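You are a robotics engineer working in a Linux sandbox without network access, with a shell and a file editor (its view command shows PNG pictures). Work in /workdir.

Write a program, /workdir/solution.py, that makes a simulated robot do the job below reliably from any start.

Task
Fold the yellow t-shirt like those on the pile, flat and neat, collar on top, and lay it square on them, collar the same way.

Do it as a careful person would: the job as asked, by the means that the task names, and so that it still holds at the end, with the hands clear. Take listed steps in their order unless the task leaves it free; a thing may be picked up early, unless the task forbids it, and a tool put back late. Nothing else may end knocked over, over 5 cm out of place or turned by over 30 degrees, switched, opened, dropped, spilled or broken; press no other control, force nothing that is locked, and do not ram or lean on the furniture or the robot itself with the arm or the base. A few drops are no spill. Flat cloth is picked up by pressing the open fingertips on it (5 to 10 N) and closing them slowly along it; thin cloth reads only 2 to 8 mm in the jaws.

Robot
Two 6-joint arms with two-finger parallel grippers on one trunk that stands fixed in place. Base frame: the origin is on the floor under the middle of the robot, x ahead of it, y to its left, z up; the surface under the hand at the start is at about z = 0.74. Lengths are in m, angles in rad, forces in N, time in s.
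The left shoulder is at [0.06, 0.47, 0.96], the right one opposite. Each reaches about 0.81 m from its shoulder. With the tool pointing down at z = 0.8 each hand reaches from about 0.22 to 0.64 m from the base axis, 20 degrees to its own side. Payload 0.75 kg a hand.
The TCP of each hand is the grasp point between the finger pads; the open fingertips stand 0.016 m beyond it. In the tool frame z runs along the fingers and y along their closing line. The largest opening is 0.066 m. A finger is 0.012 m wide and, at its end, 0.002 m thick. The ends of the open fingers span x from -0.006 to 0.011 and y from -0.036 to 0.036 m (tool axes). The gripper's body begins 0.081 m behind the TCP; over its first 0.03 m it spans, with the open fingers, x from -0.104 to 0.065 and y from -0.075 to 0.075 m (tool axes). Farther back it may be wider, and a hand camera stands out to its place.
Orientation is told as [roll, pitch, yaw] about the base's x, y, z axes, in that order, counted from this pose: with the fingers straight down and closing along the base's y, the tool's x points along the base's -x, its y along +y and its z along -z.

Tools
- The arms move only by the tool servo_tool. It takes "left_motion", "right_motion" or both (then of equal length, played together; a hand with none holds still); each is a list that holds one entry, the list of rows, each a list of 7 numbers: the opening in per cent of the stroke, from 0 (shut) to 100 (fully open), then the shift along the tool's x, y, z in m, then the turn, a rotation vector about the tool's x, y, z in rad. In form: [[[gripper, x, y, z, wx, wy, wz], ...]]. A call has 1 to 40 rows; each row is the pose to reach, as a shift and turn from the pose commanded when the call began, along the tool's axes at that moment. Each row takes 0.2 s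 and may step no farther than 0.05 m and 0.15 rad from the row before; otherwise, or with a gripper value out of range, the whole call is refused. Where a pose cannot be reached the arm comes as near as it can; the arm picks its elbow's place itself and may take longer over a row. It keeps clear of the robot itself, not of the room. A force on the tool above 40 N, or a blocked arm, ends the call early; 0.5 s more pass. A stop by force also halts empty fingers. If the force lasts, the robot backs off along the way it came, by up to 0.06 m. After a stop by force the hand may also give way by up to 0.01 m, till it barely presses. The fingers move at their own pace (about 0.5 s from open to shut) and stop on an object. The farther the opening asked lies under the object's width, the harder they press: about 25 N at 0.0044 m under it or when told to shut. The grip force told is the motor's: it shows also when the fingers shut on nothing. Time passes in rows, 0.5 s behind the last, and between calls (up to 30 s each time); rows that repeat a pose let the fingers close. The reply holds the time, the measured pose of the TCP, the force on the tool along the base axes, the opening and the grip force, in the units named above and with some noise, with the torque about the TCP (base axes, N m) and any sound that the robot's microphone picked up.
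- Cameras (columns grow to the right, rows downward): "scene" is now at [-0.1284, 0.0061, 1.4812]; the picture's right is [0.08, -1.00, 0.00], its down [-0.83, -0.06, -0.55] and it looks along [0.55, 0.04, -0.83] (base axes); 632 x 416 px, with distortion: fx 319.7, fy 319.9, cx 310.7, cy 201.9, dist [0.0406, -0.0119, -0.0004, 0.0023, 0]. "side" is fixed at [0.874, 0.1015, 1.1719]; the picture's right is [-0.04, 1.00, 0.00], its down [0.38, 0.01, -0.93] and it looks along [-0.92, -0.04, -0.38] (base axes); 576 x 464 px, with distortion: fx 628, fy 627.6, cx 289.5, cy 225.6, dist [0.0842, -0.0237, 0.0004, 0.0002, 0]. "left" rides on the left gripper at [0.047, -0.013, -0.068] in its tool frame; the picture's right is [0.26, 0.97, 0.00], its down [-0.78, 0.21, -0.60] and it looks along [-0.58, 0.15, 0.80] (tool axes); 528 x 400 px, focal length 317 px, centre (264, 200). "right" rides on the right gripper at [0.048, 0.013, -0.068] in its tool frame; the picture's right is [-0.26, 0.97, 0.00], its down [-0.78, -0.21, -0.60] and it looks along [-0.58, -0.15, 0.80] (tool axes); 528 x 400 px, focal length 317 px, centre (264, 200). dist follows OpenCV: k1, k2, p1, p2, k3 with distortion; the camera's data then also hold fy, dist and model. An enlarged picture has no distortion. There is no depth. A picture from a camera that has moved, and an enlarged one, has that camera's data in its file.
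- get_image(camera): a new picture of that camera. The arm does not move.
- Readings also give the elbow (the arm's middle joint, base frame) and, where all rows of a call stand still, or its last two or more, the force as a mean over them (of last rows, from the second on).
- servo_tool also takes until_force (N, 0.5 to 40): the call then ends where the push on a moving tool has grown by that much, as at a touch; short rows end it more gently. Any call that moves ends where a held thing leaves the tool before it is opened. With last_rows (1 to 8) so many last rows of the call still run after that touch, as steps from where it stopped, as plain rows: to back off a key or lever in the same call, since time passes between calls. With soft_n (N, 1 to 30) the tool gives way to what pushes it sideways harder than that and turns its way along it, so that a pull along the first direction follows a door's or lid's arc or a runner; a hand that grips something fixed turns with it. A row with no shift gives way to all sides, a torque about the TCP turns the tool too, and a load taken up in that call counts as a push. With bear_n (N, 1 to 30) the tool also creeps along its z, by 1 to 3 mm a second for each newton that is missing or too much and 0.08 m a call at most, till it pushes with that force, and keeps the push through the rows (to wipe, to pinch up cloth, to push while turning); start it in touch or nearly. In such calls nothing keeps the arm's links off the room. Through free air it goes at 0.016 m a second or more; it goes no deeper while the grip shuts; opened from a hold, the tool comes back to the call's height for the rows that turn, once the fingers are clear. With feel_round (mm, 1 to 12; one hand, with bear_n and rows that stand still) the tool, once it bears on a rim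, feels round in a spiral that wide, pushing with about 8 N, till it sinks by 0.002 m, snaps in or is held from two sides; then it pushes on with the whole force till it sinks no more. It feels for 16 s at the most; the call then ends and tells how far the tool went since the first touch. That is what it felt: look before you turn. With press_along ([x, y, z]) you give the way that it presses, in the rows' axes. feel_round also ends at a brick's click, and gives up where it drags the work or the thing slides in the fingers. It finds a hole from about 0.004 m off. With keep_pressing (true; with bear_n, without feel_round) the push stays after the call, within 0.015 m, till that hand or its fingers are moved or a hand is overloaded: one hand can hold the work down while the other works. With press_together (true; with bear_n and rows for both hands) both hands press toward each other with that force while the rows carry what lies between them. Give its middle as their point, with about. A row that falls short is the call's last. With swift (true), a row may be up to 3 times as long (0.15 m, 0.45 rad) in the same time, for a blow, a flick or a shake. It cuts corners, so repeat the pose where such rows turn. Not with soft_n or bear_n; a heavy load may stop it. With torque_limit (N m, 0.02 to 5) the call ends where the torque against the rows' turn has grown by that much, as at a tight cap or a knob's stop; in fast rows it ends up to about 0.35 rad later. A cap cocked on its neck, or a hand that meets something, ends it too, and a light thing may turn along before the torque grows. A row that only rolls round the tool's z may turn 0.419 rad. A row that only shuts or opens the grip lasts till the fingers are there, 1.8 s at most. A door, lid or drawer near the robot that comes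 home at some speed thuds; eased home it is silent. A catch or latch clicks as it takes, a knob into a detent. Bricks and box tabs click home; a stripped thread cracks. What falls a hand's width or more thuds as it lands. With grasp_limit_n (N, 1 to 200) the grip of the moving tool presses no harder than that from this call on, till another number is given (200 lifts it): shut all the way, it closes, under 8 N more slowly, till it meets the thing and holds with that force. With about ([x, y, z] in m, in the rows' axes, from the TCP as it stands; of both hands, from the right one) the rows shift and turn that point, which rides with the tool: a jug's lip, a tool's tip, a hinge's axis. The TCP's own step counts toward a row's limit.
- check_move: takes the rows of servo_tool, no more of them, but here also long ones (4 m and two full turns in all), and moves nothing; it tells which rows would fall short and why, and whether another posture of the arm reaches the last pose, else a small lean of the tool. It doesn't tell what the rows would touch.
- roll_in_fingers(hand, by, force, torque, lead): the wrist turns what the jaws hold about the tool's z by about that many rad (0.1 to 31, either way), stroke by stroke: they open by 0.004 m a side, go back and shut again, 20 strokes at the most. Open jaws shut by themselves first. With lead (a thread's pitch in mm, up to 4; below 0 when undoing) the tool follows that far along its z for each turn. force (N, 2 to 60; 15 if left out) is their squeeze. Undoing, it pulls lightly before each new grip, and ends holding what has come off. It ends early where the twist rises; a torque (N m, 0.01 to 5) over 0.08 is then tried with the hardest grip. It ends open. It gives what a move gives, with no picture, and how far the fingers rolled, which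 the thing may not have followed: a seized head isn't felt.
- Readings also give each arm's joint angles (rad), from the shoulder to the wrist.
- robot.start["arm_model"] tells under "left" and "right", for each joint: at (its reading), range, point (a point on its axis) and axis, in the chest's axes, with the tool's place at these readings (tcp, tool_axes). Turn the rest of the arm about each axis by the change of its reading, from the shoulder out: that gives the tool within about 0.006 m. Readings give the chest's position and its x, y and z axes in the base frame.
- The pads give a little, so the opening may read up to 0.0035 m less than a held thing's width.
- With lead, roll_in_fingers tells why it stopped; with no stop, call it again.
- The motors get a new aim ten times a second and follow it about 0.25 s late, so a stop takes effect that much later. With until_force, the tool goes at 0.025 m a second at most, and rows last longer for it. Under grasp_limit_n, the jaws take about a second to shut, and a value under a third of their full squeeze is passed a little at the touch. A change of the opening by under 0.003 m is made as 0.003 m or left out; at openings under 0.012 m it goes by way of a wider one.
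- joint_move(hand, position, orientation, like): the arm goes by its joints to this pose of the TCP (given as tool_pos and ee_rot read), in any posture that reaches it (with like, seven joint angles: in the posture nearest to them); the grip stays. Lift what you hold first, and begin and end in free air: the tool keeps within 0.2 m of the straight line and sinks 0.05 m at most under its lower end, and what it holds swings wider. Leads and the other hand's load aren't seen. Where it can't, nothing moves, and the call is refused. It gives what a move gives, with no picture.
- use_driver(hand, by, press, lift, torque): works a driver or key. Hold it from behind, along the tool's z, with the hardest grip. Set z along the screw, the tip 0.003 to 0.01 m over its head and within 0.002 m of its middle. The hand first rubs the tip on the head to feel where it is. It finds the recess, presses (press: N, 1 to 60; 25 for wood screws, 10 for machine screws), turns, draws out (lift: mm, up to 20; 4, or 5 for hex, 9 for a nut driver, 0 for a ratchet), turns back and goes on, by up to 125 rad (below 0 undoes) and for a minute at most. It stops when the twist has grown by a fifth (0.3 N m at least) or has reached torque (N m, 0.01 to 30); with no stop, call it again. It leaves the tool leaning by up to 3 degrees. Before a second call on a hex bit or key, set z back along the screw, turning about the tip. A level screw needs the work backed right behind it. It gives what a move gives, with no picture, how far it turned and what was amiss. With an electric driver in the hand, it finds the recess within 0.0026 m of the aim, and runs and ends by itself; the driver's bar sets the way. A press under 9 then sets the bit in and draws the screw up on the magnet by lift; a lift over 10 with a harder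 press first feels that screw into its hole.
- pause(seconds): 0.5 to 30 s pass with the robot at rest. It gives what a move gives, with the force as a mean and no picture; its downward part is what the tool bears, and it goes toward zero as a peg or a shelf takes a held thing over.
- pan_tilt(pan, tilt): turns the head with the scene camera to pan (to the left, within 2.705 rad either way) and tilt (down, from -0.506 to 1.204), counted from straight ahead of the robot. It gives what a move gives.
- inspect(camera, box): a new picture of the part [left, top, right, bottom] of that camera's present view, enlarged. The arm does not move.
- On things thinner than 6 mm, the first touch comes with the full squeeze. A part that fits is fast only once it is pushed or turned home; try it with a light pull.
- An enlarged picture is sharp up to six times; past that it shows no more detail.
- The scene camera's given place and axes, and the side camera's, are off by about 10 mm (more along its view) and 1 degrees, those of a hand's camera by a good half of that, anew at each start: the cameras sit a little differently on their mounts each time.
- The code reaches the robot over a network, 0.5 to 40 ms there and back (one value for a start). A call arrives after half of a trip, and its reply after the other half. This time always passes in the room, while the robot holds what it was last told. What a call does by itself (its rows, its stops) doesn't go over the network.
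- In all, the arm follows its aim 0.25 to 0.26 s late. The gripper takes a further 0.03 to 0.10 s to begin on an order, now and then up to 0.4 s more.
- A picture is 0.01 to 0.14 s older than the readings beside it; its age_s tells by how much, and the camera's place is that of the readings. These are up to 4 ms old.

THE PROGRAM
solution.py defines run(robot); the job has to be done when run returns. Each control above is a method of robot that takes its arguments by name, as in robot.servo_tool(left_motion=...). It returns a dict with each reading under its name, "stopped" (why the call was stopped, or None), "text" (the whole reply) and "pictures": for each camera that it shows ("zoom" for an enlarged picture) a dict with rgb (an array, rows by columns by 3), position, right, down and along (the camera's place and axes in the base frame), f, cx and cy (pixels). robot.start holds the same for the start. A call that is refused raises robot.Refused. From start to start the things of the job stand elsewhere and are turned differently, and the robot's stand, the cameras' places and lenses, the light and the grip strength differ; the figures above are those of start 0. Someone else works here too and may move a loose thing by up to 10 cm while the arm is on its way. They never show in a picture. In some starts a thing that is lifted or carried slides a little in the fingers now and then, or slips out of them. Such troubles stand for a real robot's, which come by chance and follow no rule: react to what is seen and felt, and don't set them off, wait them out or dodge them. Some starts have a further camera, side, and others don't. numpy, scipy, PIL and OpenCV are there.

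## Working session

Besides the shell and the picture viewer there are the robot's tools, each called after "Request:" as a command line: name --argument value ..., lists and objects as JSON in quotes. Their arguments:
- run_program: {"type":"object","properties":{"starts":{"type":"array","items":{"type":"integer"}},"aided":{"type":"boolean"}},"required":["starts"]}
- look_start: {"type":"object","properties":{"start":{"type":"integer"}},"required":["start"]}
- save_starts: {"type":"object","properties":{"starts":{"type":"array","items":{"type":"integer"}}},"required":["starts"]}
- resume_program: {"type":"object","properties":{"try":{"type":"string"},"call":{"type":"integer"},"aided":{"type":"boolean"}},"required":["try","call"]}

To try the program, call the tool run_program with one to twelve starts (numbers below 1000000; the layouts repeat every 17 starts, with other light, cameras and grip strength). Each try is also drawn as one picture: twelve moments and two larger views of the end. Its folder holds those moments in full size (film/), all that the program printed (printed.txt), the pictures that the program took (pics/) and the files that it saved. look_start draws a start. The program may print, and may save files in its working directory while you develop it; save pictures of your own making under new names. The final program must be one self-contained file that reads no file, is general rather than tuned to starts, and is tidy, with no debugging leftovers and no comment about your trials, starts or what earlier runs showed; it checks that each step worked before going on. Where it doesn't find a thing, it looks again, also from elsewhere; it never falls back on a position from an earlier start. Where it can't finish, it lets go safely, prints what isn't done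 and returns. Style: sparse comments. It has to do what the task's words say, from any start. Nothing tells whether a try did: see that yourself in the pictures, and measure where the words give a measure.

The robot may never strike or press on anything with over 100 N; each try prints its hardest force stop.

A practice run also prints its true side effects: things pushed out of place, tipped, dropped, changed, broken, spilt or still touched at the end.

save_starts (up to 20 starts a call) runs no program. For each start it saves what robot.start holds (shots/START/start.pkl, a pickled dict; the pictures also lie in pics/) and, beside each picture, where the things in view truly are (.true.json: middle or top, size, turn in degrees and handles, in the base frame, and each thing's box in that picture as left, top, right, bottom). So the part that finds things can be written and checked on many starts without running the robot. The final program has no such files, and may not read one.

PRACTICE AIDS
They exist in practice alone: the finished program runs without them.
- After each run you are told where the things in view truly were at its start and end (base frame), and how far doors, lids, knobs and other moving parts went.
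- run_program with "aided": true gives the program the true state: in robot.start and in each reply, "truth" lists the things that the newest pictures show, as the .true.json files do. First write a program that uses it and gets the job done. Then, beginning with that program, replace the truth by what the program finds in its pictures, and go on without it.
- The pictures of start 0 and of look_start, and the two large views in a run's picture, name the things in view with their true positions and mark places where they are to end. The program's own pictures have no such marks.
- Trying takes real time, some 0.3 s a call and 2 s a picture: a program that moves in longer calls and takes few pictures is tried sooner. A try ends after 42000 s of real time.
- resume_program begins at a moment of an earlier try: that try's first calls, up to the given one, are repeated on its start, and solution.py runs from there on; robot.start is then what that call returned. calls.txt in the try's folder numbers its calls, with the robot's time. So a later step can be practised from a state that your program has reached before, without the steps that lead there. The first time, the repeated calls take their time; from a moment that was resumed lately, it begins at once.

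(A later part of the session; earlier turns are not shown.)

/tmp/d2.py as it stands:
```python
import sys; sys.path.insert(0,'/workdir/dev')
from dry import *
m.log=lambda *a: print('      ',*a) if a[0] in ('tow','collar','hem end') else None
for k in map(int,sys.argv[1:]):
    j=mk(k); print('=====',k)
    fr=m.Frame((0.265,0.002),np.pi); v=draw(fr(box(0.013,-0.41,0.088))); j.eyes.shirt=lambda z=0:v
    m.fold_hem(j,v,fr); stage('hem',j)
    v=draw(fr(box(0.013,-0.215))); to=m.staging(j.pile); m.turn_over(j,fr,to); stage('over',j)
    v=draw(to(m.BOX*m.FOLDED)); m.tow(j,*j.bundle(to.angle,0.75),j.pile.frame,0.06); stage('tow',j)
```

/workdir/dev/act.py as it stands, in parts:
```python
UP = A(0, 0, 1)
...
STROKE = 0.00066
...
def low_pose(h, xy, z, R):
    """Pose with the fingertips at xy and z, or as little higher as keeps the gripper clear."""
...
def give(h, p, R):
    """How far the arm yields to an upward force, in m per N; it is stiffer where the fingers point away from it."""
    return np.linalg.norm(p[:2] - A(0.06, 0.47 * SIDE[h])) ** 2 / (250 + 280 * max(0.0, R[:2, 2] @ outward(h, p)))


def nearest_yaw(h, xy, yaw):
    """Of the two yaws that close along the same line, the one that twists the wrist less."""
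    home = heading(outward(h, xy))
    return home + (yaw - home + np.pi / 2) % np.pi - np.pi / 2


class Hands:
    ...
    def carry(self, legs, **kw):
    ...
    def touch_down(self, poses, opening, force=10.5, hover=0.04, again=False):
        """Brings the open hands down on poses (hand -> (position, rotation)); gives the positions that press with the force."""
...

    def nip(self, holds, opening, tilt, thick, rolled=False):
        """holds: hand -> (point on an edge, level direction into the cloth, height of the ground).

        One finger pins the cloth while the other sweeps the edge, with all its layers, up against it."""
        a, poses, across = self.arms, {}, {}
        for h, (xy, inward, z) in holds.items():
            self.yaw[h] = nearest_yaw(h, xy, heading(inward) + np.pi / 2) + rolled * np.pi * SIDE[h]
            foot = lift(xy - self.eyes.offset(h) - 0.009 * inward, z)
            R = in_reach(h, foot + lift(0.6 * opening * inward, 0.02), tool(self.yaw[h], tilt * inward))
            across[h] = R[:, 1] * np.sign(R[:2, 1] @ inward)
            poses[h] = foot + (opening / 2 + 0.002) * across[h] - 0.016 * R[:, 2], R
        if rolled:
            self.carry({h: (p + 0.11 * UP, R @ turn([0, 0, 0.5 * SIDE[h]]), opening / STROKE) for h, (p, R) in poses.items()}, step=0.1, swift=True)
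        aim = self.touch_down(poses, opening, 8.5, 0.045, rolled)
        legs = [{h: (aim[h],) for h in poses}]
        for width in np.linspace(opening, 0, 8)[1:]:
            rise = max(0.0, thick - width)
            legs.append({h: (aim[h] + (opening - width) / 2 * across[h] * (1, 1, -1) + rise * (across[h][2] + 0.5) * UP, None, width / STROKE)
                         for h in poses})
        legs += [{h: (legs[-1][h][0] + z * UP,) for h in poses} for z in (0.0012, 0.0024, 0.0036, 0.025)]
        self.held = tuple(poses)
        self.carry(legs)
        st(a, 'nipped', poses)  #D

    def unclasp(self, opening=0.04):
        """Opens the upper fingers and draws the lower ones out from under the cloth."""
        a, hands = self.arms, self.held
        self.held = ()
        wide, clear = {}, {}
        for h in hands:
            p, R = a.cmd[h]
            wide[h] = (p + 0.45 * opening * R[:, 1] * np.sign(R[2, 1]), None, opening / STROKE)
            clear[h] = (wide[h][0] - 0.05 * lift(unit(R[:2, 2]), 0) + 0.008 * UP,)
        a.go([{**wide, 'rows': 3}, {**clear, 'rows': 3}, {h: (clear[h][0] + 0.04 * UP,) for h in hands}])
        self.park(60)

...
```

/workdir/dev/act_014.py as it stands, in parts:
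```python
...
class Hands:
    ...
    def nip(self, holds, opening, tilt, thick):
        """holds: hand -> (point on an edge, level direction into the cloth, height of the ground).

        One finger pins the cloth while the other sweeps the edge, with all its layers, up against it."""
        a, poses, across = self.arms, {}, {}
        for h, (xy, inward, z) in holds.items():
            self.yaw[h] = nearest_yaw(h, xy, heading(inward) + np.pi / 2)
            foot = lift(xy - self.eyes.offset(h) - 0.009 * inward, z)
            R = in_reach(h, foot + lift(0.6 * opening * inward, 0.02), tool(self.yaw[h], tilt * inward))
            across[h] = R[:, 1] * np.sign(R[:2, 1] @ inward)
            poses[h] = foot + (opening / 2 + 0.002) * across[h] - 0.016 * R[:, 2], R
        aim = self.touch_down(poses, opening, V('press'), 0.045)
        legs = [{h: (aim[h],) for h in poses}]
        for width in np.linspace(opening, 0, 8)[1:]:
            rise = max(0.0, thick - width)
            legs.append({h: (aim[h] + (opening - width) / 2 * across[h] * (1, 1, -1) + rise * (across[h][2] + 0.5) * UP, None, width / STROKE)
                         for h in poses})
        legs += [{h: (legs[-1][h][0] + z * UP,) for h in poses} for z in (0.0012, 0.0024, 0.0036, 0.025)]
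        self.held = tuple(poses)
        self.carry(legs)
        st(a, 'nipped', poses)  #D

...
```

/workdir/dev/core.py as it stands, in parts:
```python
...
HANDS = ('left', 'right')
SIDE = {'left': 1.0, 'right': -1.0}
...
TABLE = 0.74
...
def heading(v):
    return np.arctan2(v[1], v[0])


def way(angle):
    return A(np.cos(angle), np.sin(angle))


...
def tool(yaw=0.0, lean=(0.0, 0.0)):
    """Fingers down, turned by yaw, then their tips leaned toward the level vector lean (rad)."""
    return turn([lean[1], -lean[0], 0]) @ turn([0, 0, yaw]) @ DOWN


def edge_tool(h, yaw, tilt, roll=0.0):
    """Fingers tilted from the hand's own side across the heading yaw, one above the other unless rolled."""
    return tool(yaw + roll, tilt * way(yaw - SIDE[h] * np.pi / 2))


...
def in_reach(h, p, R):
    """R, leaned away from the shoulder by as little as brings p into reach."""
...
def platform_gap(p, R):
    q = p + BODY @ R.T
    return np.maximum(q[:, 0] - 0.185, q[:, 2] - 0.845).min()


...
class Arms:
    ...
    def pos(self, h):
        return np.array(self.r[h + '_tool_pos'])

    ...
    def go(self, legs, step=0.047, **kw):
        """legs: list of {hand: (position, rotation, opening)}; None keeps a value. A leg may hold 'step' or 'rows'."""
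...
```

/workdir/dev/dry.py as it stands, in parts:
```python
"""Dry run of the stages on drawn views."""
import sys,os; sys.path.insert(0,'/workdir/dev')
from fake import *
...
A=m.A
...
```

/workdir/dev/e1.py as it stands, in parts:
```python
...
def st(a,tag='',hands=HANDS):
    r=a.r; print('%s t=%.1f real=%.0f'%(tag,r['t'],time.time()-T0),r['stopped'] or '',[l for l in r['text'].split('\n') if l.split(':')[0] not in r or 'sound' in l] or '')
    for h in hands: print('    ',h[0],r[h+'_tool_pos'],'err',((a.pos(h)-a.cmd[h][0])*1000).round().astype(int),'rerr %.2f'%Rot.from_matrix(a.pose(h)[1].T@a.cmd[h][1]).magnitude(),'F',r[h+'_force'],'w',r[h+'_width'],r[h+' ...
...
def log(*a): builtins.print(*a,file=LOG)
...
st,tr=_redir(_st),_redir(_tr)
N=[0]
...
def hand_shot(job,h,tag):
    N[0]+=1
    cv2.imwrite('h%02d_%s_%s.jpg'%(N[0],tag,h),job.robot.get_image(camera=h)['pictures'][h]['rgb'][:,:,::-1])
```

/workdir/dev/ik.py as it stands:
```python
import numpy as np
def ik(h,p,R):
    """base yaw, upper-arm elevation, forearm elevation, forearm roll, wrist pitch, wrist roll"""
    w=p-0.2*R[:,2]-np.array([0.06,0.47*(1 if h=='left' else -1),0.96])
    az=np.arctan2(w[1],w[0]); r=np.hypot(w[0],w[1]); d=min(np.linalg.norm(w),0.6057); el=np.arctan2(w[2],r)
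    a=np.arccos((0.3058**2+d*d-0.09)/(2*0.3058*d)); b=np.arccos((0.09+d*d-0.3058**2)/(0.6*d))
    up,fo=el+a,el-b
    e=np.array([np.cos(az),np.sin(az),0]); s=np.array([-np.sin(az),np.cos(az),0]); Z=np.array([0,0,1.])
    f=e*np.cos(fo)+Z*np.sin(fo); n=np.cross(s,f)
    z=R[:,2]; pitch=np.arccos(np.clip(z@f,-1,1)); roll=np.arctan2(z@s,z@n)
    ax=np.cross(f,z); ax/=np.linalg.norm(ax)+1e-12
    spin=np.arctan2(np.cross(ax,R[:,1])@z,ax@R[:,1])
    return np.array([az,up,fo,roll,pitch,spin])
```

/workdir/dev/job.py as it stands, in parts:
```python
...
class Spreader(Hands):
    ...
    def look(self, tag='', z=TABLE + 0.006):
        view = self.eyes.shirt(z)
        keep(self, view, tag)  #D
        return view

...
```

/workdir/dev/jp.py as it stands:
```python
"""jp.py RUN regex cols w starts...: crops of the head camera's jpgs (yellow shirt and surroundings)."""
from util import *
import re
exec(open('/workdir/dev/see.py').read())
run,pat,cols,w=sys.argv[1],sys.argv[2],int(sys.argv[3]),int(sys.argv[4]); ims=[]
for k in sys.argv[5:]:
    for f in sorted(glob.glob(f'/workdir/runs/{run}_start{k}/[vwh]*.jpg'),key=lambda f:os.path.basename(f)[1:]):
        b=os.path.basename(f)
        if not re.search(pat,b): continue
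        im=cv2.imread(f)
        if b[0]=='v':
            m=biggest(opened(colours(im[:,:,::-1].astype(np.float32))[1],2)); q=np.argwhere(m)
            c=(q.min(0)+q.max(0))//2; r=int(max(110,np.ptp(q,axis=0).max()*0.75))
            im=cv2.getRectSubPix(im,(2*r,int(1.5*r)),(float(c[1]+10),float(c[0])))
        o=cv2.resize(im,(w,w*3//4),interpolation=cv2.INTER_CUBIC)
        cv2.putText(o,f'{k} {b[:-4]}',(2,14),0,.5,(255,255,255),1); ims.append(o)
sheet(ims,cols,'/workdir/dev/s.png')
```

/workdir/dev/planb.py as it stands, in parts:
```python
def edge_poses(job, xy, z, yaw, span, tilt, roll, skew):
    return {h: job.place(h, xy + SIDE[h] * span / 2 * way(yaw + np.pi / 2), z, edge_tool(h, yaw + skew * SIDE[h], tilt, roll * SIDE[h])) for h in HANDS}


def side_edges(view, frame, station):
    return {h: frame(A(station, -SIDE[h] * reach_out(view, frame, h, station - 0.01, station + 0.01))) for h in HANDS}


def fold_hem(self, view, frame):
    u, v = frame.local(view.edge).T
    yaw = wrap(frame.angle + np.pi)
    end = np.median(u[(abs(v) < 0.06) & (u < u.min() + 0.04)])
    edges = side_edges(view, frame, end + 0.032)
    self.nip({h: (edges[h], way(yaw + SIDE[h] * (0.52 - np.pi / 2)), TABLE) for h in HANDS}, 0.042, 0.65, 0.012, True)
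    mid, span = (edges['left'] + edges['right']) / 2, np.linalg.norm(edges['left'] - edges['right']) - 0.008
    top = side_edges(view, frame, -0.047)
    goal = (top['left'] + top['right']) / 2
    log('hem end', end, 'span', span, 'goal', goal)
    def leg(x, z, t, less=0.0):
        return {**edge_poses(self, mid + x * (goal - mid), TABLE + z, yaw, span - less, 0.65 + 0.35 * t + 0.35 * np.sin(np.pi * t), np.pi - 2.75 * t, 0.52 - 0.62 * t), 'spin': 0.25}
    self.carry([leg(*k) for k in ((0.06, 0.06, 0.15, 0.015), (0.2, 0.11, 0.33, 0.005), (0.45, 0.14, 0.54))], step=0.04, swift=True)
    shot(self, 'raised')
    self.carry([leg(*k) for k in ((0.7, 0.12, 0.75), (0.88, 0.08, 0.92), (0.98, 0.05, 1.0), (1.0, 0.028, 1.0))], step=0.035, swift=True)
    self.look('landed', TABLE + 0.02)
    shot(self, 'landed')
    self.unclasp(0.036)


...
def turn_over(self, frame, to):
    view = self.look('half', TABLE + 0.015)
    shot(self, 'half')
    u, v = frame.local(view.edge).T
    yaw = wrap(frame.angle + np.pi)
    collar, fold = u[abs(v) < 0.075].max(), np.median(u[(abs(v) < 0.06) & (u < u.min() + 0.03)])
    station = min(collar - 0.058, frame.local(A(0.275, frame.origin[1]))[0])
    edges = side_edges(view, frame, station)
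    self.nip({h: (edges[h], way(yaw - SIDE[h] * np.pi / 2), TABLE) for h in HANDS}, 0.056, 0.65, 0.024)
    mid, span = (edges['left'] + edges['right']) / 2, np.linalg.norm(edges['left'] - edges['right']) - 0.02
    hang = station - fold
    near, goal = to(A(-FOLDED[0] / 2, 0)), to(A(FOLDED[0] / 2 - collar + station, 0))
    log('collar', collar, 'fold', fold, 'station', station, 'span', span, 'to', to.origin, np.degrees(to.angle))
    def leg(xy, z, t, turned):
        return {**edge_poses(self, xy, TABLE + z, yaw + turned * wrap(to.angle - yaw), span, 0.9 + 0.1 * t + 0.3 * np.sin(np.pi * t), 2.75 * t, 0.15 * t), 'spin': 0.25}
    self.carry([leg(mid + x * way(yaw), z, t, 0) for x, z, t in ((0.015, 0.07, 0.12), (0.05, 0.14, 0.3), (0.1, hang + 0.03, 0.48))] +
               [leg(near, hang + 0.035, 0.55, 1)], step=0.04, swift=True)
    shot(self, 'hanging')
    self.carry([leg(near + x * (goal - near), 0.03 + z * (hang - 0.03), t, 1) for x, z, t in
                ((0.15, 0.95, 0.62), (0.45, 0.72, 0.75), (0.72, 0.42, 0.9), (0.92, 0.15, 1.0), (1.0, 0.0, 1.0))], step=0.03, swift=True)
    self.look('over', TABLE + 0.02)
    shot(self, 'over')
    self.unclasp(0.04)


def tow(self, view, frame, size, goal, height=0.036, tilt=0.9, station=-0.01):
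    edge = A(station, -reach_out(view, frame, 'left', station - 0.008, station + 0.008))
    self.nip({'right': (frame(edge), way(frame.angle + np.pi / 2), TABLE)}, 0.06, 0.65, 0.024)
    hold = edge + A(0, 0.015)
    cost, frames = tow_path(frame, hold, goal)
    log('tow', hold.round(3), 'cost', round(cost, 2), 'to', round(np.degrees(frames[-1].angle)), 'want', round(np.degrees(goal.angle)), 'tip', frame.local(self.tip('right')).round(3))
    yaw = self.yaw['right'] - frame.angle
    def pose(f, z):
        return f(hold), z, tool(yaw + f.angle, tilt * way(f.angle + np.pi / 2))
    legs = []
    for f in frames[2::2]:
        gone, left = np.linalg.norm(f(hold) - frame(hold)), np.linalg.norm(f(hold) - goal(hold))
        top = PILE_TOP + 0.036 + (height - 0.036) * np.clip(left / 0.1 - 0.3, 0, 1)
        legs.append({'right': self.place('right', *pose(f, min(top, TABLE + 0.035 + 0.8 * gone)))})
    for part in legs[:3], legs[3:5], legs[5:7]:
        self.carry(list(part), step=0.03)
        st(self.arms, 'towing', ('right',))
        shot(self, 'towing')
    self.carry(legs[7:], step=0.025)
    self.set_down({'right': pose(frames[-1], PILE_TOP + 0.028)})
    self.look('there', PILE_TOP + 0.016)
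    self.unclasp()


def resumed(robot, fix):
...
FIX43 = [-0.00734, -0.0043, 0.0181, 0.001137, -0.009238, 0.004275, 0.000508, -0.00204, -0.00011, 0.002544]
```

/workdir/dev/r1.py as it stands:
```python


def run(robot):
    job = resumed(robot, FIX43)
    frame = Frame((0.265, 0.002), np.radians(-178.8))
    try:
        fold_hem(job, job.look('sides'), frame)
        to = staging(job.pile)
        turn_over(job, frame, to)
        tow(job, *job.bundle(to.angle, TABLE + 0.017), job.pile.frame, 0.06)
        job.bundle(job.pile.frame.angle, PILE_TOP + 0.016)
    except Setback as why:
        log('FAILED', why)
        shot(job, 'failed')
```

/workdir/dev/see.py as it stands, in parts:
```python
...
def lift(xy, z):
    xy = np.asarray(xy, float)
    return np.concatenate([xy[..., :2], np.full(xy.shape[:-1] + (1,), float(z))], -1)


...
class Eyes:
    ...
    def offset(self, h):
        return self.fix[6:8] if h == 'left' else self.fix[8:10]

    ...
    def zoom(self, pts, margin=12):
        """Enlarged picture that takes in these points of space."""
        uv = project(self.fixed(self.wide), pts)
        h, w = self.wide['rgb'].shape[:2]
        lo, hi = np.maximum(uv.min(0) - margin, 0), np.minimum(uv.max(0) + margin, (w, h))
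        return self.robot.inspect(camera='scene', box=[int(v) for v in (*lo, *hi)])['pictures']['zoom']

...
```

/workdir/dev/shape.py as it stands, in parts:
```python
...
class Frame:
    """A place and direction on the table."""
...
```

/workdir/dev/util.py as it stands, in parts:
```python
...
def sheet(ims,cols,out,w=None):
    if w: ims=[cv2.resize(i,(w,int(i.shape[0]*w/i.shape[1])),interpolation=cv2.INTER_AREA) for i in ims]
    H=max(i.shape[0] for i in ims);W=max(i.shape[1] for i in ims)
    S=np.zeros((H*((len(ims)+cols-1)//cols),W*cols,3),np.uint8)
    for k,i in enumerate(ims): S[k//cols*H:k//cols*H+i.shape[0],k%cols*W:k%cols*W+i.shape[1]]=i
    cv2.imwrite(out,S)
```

```bash
cd /workdir/dev; cat > /tmp/j7.py <<'E'
import sys; sys.path.insert(0,'/workdir/dev')
from dry import *
from ik import ik
h='left'
for tilt in (0.65,0.8,0.95):
 for sk in (-0.2,0,0.25,0.5):
    R=m.edge_tool(h,sk,tilt,-np.pi)
    p,R2=m.low_pose(h,A(0.31,0.085),0.775,R); j=ik(h,p,R2)
    print(tilt,sk,p.round(3),j.round(2),'max roll',round(np.pi-(j[5]+2*np.pi-2.92),2),'plat',m.platform_gap(p,R2).round(3))
E
python3 /tmp/j7.py
```

```text
0.65 -0.2 [0.312 0.094 0.788] [-0.75  0.85 -0.95 -1.18  0.59 -2.68] max roll 2.46 plat 0.03
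0.65 0 [0.31  0.095 0.788] [-0.79  0.89 -0.99 -1.39  0.45 -2.67] max roll 2.45 plat 0.021
0.65 0.25 [0.308 0.094 0.788] [-0.87  0.93 -1.03 -1.79  0.27 -2.55] max roll 2.32 plat 0.004
0.65 0.5 [0.305 0.093 0.788] [-0.96  0.94 -1.05 -2.67  0.14 -1.95] max roll 1.73 plat -0.006
0.8 -0.2 [0.312 0.096 0.786] [-0.69  0.81 -1.03 -1.46  0.69 -2.37] max roll 2.15 plat 0.033
0.8 0 [0.31  0.096 0.786] [-0.74  0.86 -1.09 -1.77  0.57 -2.26] max roll 2.04 plat 0.021
0.8 0.25 [0.307 0.096 0.786] [-0.84  0.89 -1.14 -2.28  0.46 -2.02] max roll 1.8 plat 0.002
0.8 0.5 [0.304 0.095 0.804] [-0.96  0.97 -1.11 -2.9   0.35 -1.72] max roll 1.5 plat -0.006
0.95 -0.2 [0.313 0.098 0.784] [-0.64  0.76 -1.11 -1.64  0.83 -2.15] max roll 1.92 plat 0.035
0.95 0 [0.31  0.098 0.784] [-0.7   0.8  -1.19 -1.97  0.75 -2.01] max roll 1.79 plat 0.021
0.95 0.25 [0.307 0.098 0.784] [-0.8   0.83 -1.26 -2.46  0.69 -1.81] max roll 1.59 plat 0.0
0.95 0.5 [0.304 0.096 0.814] [-0.95  0.96 -1.2  -2.96  0.58 -1.65] max roll 1.43 plat -0.008
```

```bash
cd /workdir/dev; cp act_014.py act.py; sed -i "s/V('press')/8.5/" act.py; python3 - <<'E'
s=open('planb.py').read()
s=s.replace("SIDE[h] * (0.52 - np.pi / 2)","SIDE[h] * (0.15 - np.pi / 2)").replace("0.042, 0.65, 0.012, True)","0.042, 0.65, 0.012)")
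s=s.replace("0.65 + 0.35 * t + 0.35 * np.sin(np.pi * t), np.pi - 2.75 * t, 0.52 - 0.62 * t)","0.68 + 0.3 * np.sin(np.pi * t), -2.36 * t, 0.15 - 0.3 * t)")
open('planb.py','w').write(s)
E
./mk.sh core.py e1.py see.py shape.py act.py job.py planb.py r1.py; python3 /tmp/d2.py 9 2>&1 | cut -c1-150 | head -20
```

```text
built
===== 9
       hem end -0.4109999999999999 span 0.16799999999999993 goal [0.312 0.002]
-- hem 15.8
       collar 0.013000000000000131 fold -0.2149999999999999 station -0.04499999999999987 span 0.17199999999999996 to [0.36  0.015] 0.0
-- over 31.8
       tow [-0.01 -0.08] cost 0.07 to 24 want 25 tip [-0.01  -0.055]
-- tow 47.6
```

Request:
resume_program --try "014_start43" --call 95 --aided true

```text
start 43: the program ran to its end; ended at 100 s after 12 calls; force stops 0; side effects: kid tee is still touched; picture: runs/015_start43/film.png
truly, at the start (base frame, m): yellow t-shirt middle [0.437, 0.112, 0.768], its own corners (two of the hem, then the upper outer ends) [[0.377, 0.139, 0.742], [0.393, 0.048, 0.742], [0.42, 0.017, 0.741], [0.404, 0.2, 0.741]], the middle of its top edge [0.533, 0.079, 0.742], 20% lying open; folded white t-shirt middle [0.387, -0.295, 0.771], turned -65.0 degrees; folded green t-shirt middle [0.384, -0.294, 0.75], turned -68.0 degrees
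truly, at the end (base frame, m): yellow t-shirt middle [0.45, 0.008, 0.749], its own corners (two of the hem, then the upper outer ends) [[0.673, 0.069, 0.762], [0.651, -0.027, 0.762], [0.341, -0.034, 0.762], [0.369, 0.0, 0.747]], the middle of its top edge [0.255, 0.014, 0.742], 50% lying open; folded white t-shirt middle [0.387, -0.295, 0.771], turned -66.0 degrees; folded green t-shirt middle [0.384, -0.294, 0.75], turned -68.0 degrees
```

```bash
cd /workdir/runs/015_start43; grep -v '^ *truth' log.txt | cut -c1-200; ls; cat printed.txt | tail; cd /workdir/dev; python3 jp.py 015 '^[vw]' 2 600 43
```

```text
v01_sides area 0.0738
down t=96.8 real=1560  
     l [0.6413, 0.0941, 0.7697] err [ 2  3 10] rerr 0.01 F [-16.3, 10.2, 14.8] w 0.0421 0.1
     r [0.6443, -0.0714, 0.7724] err [10 -9 13] rerr 0.02 F [-7.5, -6.2, 12.4] w 0.041 0.0
LOST t=99.8 real=1621  
     l [0.6405, 0.0805, 0.774] err [ -1   4 -17] rerr 0.02 F [11.4, -5.6, -6.3] w 0.0023 11.0
     r [0.6359, -0.0554, 0.7707] err [  1  -5 -16] rerr 0.03 F [6.0, 4.1, -7.1] w 0.0 22.8
FAILED the cloth slipped
v02_failed
calls.txt
film
film.png
log.txt
pics
printed.txt
solution.py
v01_sides.json
v01_sides_raw.png
v02_failed.jpg
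```

View /workdir/dev/s.png

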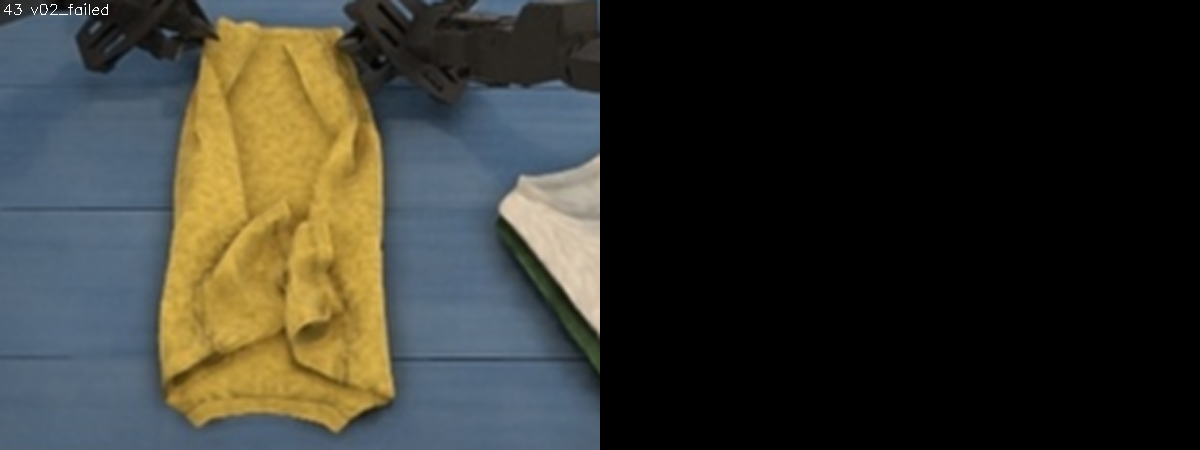

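```bash
cd /workdir/dev; python3 - <<'E'
s=open('act.py').read()
a=s.index("    def nip("); b=s.index("    def unclasp")
s=s[:a]+'''    def nip(self, holds, opening, pin, thick, most=0.65):
        """holds: hand -> (point on an edge, level direction into the cloth, height of the ground).

        One finger pins the cloth, at the height pin, while the other sweeps the edge with all its layers up against it."""
        def pose(h, width):
            xy, inward, z = holds[h]
            tilt = min(most, np.arcsin(min(1.0, pin / width)))
            inner = lift(xy - self.eyes.offset(h) + (np.sqrt(opening ** 2 - pin ** 2) - 0.008) * inward, z)
            R = in_reach(h, inner + 0.015 * UP, tool(self.yaw[h], tilt * inward))
            across = R[:, 1] * np.sign(R[:2, 1] @ inward)
            return inner + (width / 2 + 0.002) * across * (-1, -1, 1) - 0.016 * R[:, 2] + 0.006 * abs(R[2, 0]) * UP, R

        for h, (xy, inward, z) in holds.items():
            self.yaw[h] = nearest_yaw(h, xy, heading(inward) + np.pi / 2)
        poses = {h: pose(h, opening) for h in holds}
        aim = self.touch_down(poses, opening, 8.5, 0.045)
        legs = [{h: (aim[h],) for h in holds}]
        for width in np.linspace(opening, 0, 9)[1:]:
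            now = {h: pose(h, max(width, thick)) for h in holds}
            legs.append({h: (p + aim[h] - poses[h][0] + 0.6 * max(0.0, thick - width) * UP, R, width / STROKE) for h, (p, R) in now.items()})
        legs += [{h: (legs[-1][h][0] + z * UP,) for h in holds} for z in (0.0012, 0.0024, 0.0036, 0.025)]
        self.held = tuple(holds)
        self.carry(legs)
        st(self.arms, 'nipped', holds)  #D

'''+s[b:]
open('act.py','w').write(s)
E
cat > r2.py <<'E'


def close(job, tag):
    N[0] += 1
    mid = (job.arms.pos('left') + job.arms.pos('right')) / 2
    cam = job.eyes.zoom([mid + A(0.05, 0.14, 0.03), mid + A(-0.07, -0.14, -0.04)], 4)
    cv2.imwrite('z%02d_%s.jpg' % (N[0], tag), cam['rgb'][:, :, ::-1])


def run(robot):
    job = resumed(robot, FIX43)
    frame = Frame((0.265, 0.002), np.radians(-178.8))
    a = job.arms
    for station, opening, pin, thick, skew in ((-0.375, 0.038, 0.007, 0.008, 0.15), (-0.045, 0.038, 0.007, 0.008, 0), (-0.2, 0.032, 0.01, 0.008, 0),
                                         (-0.37, 0.044, 0.012, 0.008, 0.15), (-0.045, 0.044, 0.012, 0.008, 0)):
        view = job.look('sides')
        edges = side_edges(view, frame, station)
        log('try', station, opening, pin)
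        try:
            job.nip({h: (edges[h], way(SIDE[h] * (skew - np.pi / 2)), TABLE) for h in HANDS}, opening, pin, thick)
        except Setback:
            pass
        close(job, 'nipped')
        hand_shot(job, 'right', 'nipped')
        span = np.linalg.norm(edges['left'] - edges['right']) - 0.012
        job.held = HANDS
        a.go([edge_poses(job, (edges['left'] + edges['right']) / 2, TABLE + z, 0, span, 0.9, 0, skew) for z in (0.06, 0.022)], step=0.025)
        st(a, 'taut')
        close(job, 'taut')
        job.unclasp(0.036)
    job.look('sides')
E
./mk.sh core.py e1.py see.py shape.py act.py job.py planb.py r2.py
sed -i 's/0.042, 0.65, 0.012)/0.04, 0.008, 0.008)/; s/0.056, 0.65, 0.024)/0.048, 0.014, 0.014)/; s/0.06, 0.65, 0.024)/0.052, 0.014, 0.014)/' planb.py; ./mk.sh core.py e1.py see.py shape.py act.py job.py planb.py r2.py; python3 /tmp/d2.py 9 2>&1 | cut -c1-150 | head -20
```

```text
built
built
===== 9
JOINT right [ 0.639 -0.081  0.777] [ 0.56  0.33 -0.52  0.5   0.23  0.33] 0.05
JOINT right [ 0.639 -0.081  0.759] [ 0.56  0.29 -0.55  0.55  0.21  0.28] 0.05
LOW left [0.64  0.075 0.753] 0.741
LOW left [0.64  0.074 0.751] 0.734
LOW left [0.64  0.073 0.752] 0.735
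LOW left [0.64  0.073 0.755] 0.738
LOW left [0.64  0.073 0.756] 0.74
LOW left [0.64  0.073 0.757] 0.741
LOW left [0.64  0.073 0.758] 0.742
JOINT right [ 0.64  -0.081  0.761] [ 0.56  0.29 -0.54  0.54  0.21  0.28] 0.01
JOINT right [ 0.639 -0.079  0.759] [ 0.56  0.29 -0.54  0.59  0.22  0.25] 0.05
JOINT right [ 0.64  -0.077  0.758] [ 0.56  0.28 -0.54  0.66  0.22  0.2 ] 0.07
JOINT right [ 0.64  -0.075  0.757] [ 0.55  0.27 -0.55  0.77  0.23  0.11] 0.11
JOINT right [ 0.64  -0.073  0.755] [ 0.55  0.26 -0.55  0.95  0.24 -0.04] 0.18
LOW right [ 0.64  -0.071  0.753] 0.738
LOW right [ 0.64  -0.07   0.751] 0.731
LOW right [ 0.64  -0.069  0.752] 0.732
LOW right [ 0.64  -0.069  0.755] 0.735
LOW right [ 0.64  -0.069  0.756] 0.736
```

Request:
resume_program --try "014_start43" --call 95 --aided true

```text
start 43: the program ran to its end; ended at 148 s after 67 calls; force stops 3, the hardest at 50 N; side effects: none; picture: runs/016_start43/film.png
truly, at the start (base frame, m): yellow t-shirt middle [0.437, 0.112, 0.768], its own corners (two of the hem, then the upper outer ends) [[0.377, 0.139, 0.742], [0.393, 0.048, 0.742], [0.42, 0.017, 0.741], [0.404, 0.2, 0.741]], the middle of its top edge [0.533, 0.079, 0.742], 20% lying open; folded white t-shirt middle [0.387, -0.295, 0.771], turned -65.0 degrees; folded green t-shirt middle [0.384, -0.294, 0.75], turned -68.0 degrees
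truly, at the end (base frame, m): yellow t-shirt middle [0.456, 0.03, 0.749], its own corners (two of the hem, then the upper outer ends) [[0.641, 0.176, 0.742], [0.645, 0.06, 0.761], [0.359, -0.04, 0.762], [0.387, 0.004, 0.747]], the middle of its top edge [0.267, 0.01, 0.742], 49% lying open; folded white t-shirt middle [0.377, -0.329, 0.771], turned -69.0 degrees; folded green t-shirt middle [0.381, -0.3, 0.75], turned -69.0 degrees
```

```bash
cd /workdir/runs/016_start43; grep -v '^ *truth' log.txt | cut -c1-150; cd /workdir/dev; cat > zz.py <<'E'
"""zz.py RUN regex cols w starts...: any jpgs, uncropped."""
from util import *
import re
run,pat,cols,w=sys.argv[1],sys.argv[2],int(sys.argv[3]),int(sys.argv[4]); ims=[]
for k in sys.argv[5:]:
    for f in sorted(glob.glob(f'/workdir/runs/{run}_start{k}/*.jpg'),key=lambda f:os.path.basename(f)[1:]):
        b=os.path.basename(f)
        if re.search(pat,b):
            im=cv2.imread(f); s=min(w/im.shape[1],w*0.62/im.shape[0]); im=cv2.resize(im,None,fx=s,fy=s,interpolation=cv2.INTER_AREA)
            o=np.zeros((int(w*0.62)+1,w+1,3),np.uint8); o[:im.shape[0],:im.shape[1]]=im
            cv2.putText(o,f'{k} {b[:-4]}',(2,14),0,.5,(255,255,255),1); ims.append(o)
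sheet(ims,cols,'/workdir/dev/s.png')
E
python3 zz.py 016 '^[zh]' 3 480 43
```

```text
v01_sides area 0.0738
try -0.375 0.038 0.007
down t=97.8 real=19  
     l [0.6325, 0.0876, 0.7659] err [1 4 8] rerr 0.01 F [-11.9, 7.2, 8.9] w 0.0382 0.1
     r [0.6458, -0.0522, 0.7885] err [11  0 31] rerr 0.08 F [-13.3, -8.2, 22.4] w 0.0374 0.0
nipped t=99.5 real=39  
     l [0.6377, 0.0805, 0.7598] err [  5   7 -19] rerr 0.09 F [-6.8, 5.4, 7.7] w 0.014 0.1
     r [0.6503, -0.0536, 0.7912] err [ 19 -12   6] rerr 0.22 F [-15.7, -11.8, 24.1] w 0.0144 0.0
taut t=101.8 real=70  
     l [0.639, 0.0994, 0.7575] err [  4   3 -14] rerr 0.08 F [3.0, -0.4, 4.7] w 0.0043 7.2
     r [0.6444, -0.0819, 0.7643] err [ 10 -11  -6] rerr 0.14 F [2.5, 1.8, 1.5] w 0.0 25.9
v05_sides area 0.0716
try -0.045 0.038 0.007
STOP t=108.9 real=117 stopped in row 3 (right hand): the force on the tool passed its limit at 50 N (the readings are from after the stop); the comman
     l [0.309, 0.0975, 0.759] err [0 0 0] rerr 0.00 F [-1.4, 2.6, 7.5] w 0.0378 2.2
     r [0.3193, -0.1048, 0.7593] err [0 0 0] rerr 0.00 F [-1.0, -1.2, 7.8] w 0.0382 2.3
taut t=111.3 real=140  
     l [0.3074, 0.1066, 0.7741] err [-2 -2  2] rerr 0.01 F [-3.3, 1.9, 3.9] w 0.0371 0.1
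     r [0.3085, -0.09, 0.7738] err [-1  1  2] rerr 0.01 F [-3.0, -2.3, 3.7] w 0.0378 0.1
v09_sides area 0.0717
try -0.2 0.032 0.01
down t=118.7 real=170  
     l [0.4631, 0.1038, 0.7618] err [ 1 -5  7] rerr 0.01 F [-0.6, 0.3, 5.1] w 0.0312 0.1
     r [0.4675, -0.0748, 0.7618] err [1 5 8] rerr 0.01 F [-2.0, -1.1, 6.7] w 0.032 0.2
STOP t=120.2 real=199 stopped in row 5 (left hand): the force on the tool passed its limit at 40 N (the readings are from after the stop); the command
     l [0.4659, 0.1062, 0.7592] err [0 0 0] rerr 0.00 F [-4.0, 2.1, 0.5] w 0.014 0.0
     r [0.4683, -0.076, 0.7612] err [0 0 0] rerr 0.00 F [-5.7, -4.1, 1.5] w 0.016 0.1
taut t=121.9 real=229  
     l [0.4632, 0.1114, 0.7765] err [-1 -1  5] rerr 0.01 F [-4.7, 3.2, 2.3] w 0.0023 30.3
     r [0.4692, -0.0786, 0.7873] err [ 4  5 15] rerr 0.02 F [-3.0, -0.5, 12.9] w 0.0031 33.0
v13_sides area 0.0725
try -0.37 0.044 0.012
down t=130.0 real=274  
     l [0.629, 0.1269, 0.7666] err [ 1 -3  8] rerr 0.01 F [-3.9, 2.0, 4.9] w 0.0421 0.3
     r [0.6391, -0.0129, 0.7934] err [ 6  7 34] rerr 0.06 F [-13.1, -8.9, 21.4] w 0.0449 0.1
down t=130.7 real=282  
     l [0.6295, 0.1267, 0.7667] err [ 1 -3 12] rerr 0.01 F [-9.9, 6.0, 11.2] w 0.0421 0.1
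     r [0.6387, -0.0132, 0.794] err [ 6  6 24] rerr 0.06 F [6.0, 5.8, 8.0] w 0.0449 0.0
nipped t=133.0 real=311  
     l [0.6355, 0.1165, 0.7594] err [  4   0 -18] rerr 0.01 F [-8.6, 5.1, 4.7] w 0.0113 0.1
     r [0.6468, -0.0175, 0.7976] err [18 -9 13] rerr 0.09 F [-11.7, -10.8, 24.1] w 0.0105 0.0
taut t=134.9 real=347  
     l [0.6306, 0.1396, 0.7582] err [ -1  -1 -14] rerr 0.01 F [-10.5, 3.6, 5.2] w 0.0035 12.1
     r [0.6305, -0.0402, 0.7731] err [ 4 -4 -3] rerr 0.04 F [1.3, 1.8, 1.9] w 0.0 25.7
v17_sides area 0.0729
try -0.045 0.044 0.012
STOP t=142.0 real=408 stopped in row 3 (left hand): the force on the tool passed its limit at 47 N (the readings are from after the stop); the command
     l [0.3095, 0.094, 0.763] err [0 0 0] rerr 0.00 F [-0.9, 2.0, 4.8] w 0.0425 0.2
     r [0.3109, -0.089, 0.7623] err [0 0 0] rerr 0.00 F [1.2, 1.1, -1.3] w 0.0429 0.1
taut t=143.9 real=427  
     l [0.3073, 0.1079, 0.7746] err [-2 -1  3] rerr 0.00 F [-2.9, 2.7, 3.3] w 0.0425 0.0
     r [0.3093, -0.094, 0.7777] err [-1  1  6] rerr 0.01 F [-2.2, -1.3, 3.4] w 0.0429 0.0
v21_sides area 0.0729
```

View /workdir/dev/s.png

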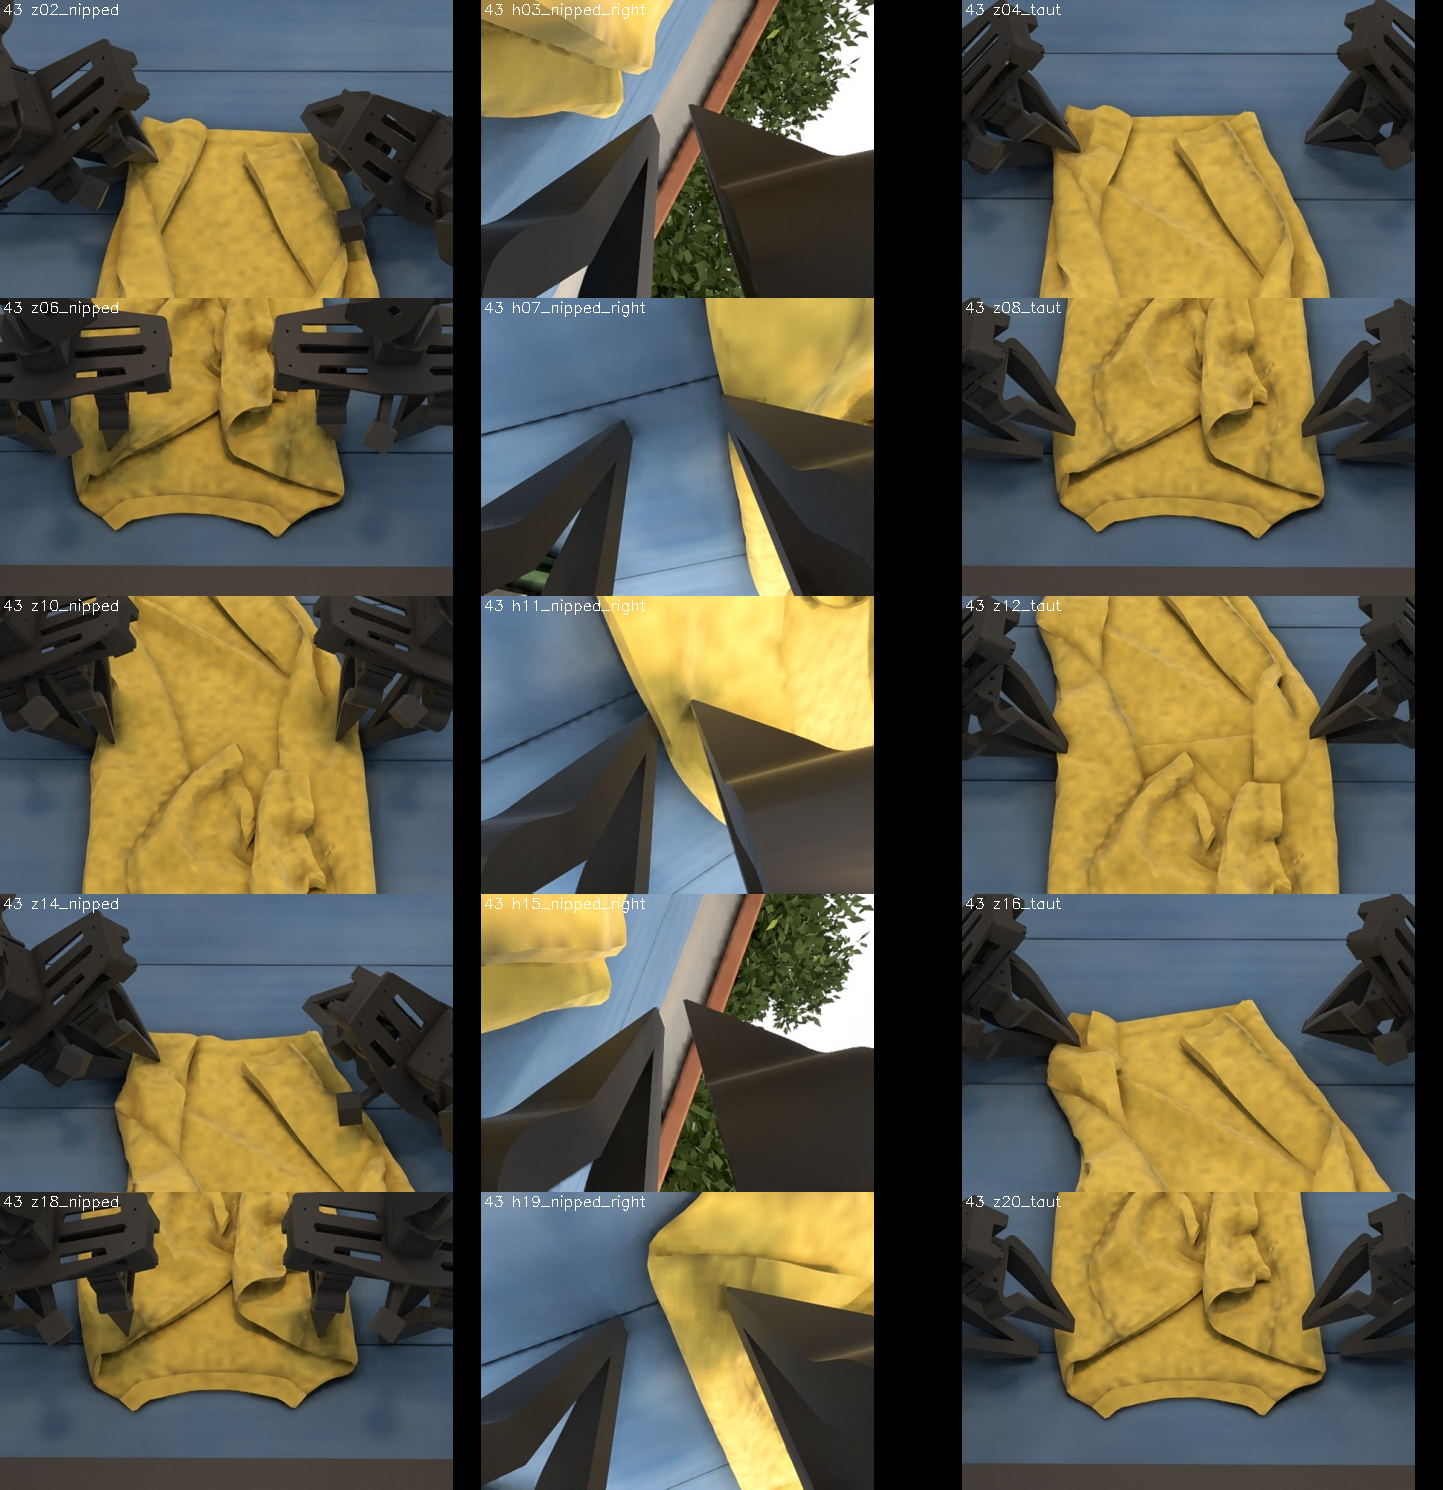

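```bash
cd /workdir/runs/016_start43; grep STOP log.txt | cut -c1-700; sed -n 1,32p calls.txt | tr '\n' ';'; cat > /tmp/j7.py <<'E'
import sys; sys.path.insert(0,'/workdir/dev')
from dry import *
from ik import ik
h='left'
for x in (0.31,0.46,0.6,0.64):
 for tilt in (0,0.18,0.3,0.45,0.65):
    R=m.edge_tool(h,0,tilt,0)
    p,R2=m.low_pose(h,A(x,0.085),0.745,R); j=ik(h,p,R2)
    print(x,tilt,p.round(3),j.round(2),round(m.give(h,p,R2)*1000,2))
E
python3 /tmp/j7.py
```

```text
STOP t=108.9 real=117 stopped in row 3 (right hand): the force on the tool passed its limit at 50 N (the readings are from after the stop); the commanded pose is now the measured one 
STOP t=120.2 real=199 stopped in row 5 (left hand): the force on the tool passed its limit at 40 N (the readings are from after the stop); the commanded pose is now the measured one 
STOP t=142.0 real=408 stopped in row 3 (left hand): the force on the tool passed its limit at 47 N (the readings are from after the stop); the commanded pose is now the measured one 
1 1.6 s servo_tool;2 2.7 s pan_tilt;3 2.7 s get_image;4 3.8 s servo_tool;5 4.5 s servo_tool;6 4.5 s inspect;7 4.6 s inspect;8 5.9 s servo_tool;9 6.6 s servo_tool;10 6.6 s inspect;11 6.6 s inspect;12 7.8 s servo_tool;13 8.5 s servo_tool;14 8.5 s inspect;15 8.5 s inspect;16 9.8 s servo_tool;17 10.5 s servo_tool;18 10.5 s inspect;19 10.6 s inspect;20 12.1 s servo_tool;21 12.1 s get_image;22 12.2 s get_image;23 12.3 s inspect;24 12.4 s get_image;25 12.5 s inspect;26 12.6 s check_move;27 14.3 s servo_tool;28 15.7 s servo_tool;29 18.2 s servo_tool;30 23.6 s servo_tool;31 23.6 s get_image;32 23.7 s inspect;0.31 0 [0.31  0.085 0.761] [-0.99  0.7  -0.72  0.    0.85 -0.99] 0.84
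0.31 0.18 [0.31  0.088 0.761] [-0.95  0.77 -0.8  -0.18  0.63 -0.81] 0.71
0.31 0.3 [0.31 0.09 0.76] [-0.91  0.8  -0.87 -0.39  0.5  -0.58] 0.65
0.31 0.45 [0.31  0.092 0.759] [-0.86  0.82 -0.95 -0.84  0.39 -0.12] 0.58
0.31 0.65 [0.31  0.095 0.758] [-0.79  0.8  -1.07 -1.56  0.44  0.65] 0.52
0.46 0 [0.46  0.085 0.761] [-0.77  0.41 -0.41  0.    1.16 -0.77] 1.23
0.46 0.18 [0.46  0.088 0.761] [-0.71  0.5  -0.52 -0.17  0.94 -0.62] 1.08
0.46 0.3 [0.46 0.09 0.76] [-0.68  0.54 -0.58 -0.32  0.82 -0.48] 0.99
0.46 0.45 [0.46  0.092 0.759] [-0.63  0.57 -0.66 -0.57  0.71 -0.23] 0.91
0.46 0.65 [0.46  0.095 0.758] [-0.57  0.57 -0.77 -0.97  0.67  0.18] 0.82
0.6 0 [0.595 0.089 0.76 ] [-0.62  0.22 -0.27 -0.    0.95 -0.62] 1.24
0.6 0.18 [0.596 0.09  0.76 ] [-0.57  0.22 -0.27 -0.17  0.95 -0.52] 1.24
0.6 0.3 [0.597 0.091 0.759] [-0.54  0.21 -0.28 -0.3   0.96 -0.44] 1.24
0.6 0.45 [0.598 0.093 0.759] [-0.5   0.2  -0.3  -0.46  0.96 -0.32] 1.22
0.6 0.65 [0.598 0.095 0.757] [-0.45  0.19 -0.36 -0.71  0.94 -0.12] 1.18
0.64 0 [0.633 0.09  0.758] [-0.59  0.2  -0.3   0.    0.74 -0.59] 1.21
0.64 0.18 [0.633 0.091 0.758] [-0.55  0.2  -0.31 -0.19  0.74 -0.47] 1.2
0.64 0.3 [0.634 0.092 0.758] [-0.52  0.2  -0.32 -0.33  0.73 -0.38] 1.19
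0.64 0.45 [0.634 0.094 0.757] [-0.48  0.19 -0.35 -0.52  0.72 -0.25] 1.18
0.64 0.65 [0.635 0.095 0.756] [-0.44  0.19 -0.41 -0.81  0.71 -0.02] 1.14
```

```bash
cd /workdir/runs/016_start43; sed -n 96,135p calls.txt | tr '\n' ';'; echo; grep -n -A3 'nipped t' log.txt | cut -c1-400 | head -5; cat printed.txt | head; grep -n "STOP\|LOST" /workdir/runs/014_start*/log.txt | cut -c1-200 | head
```

```text
96 93.1 s pan_tilt;97 93.1 s get_image;98 93.2 s get_image;99 93.2 s get_image;100 93.3 s inspect;101 93.5 s get_image;102 93.5 s inspect;103 93.6 s check_move;104 96.7 s servo_tool;105 97.8 s servo_tool;106 99.5 s servo_tool;107 99.5 s inspect;108 99.5 s get_image;109 101.8 s servo_tool;110 101.8 s inspect;111 103.7 s servo_tool;112 105.6 s servo_tool;113 105.6 s get_image;114 105.7 s inspect;115 105.8 s check_move;116 107.7 s servo_tool;117 108.9 s servo_tool;118 108.9 s inspect;119 108.9 s get_image;120 111.3 s servo_tool;121 111.3 s inspect;122 113.2 s servo_tool;123 115.3 s servo_tool;124 115.3 s get_image;125 115.4 s inspect;126 115.4 s check_move;127 117.6 s servo_tool;128 118.7 s servo_tool;129 120.2 s servo_tool;130 120.2 s inspect;131 120.2 s get_image;132 121.9 s servo_tool;133 121.9 s inspect;134 123.9 s servo_tool;135 125.6 s servo_tool;
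7:nipped t=99.5 real=39  
8-     l [0.6377, 0.0805, 0.7598] err [  5   7 -19] rerr 0.09 F [-6.8, 5.4, 7.7] w 0.014 0.1
9-     r [0.6503, -0.0536, 0.7912] err [ 19 -12   6] rerr 0.22 F [-15.7, -11.8, 24.1] w 0.0144 0.0
10-taut t=101.8 real=70  
--
```

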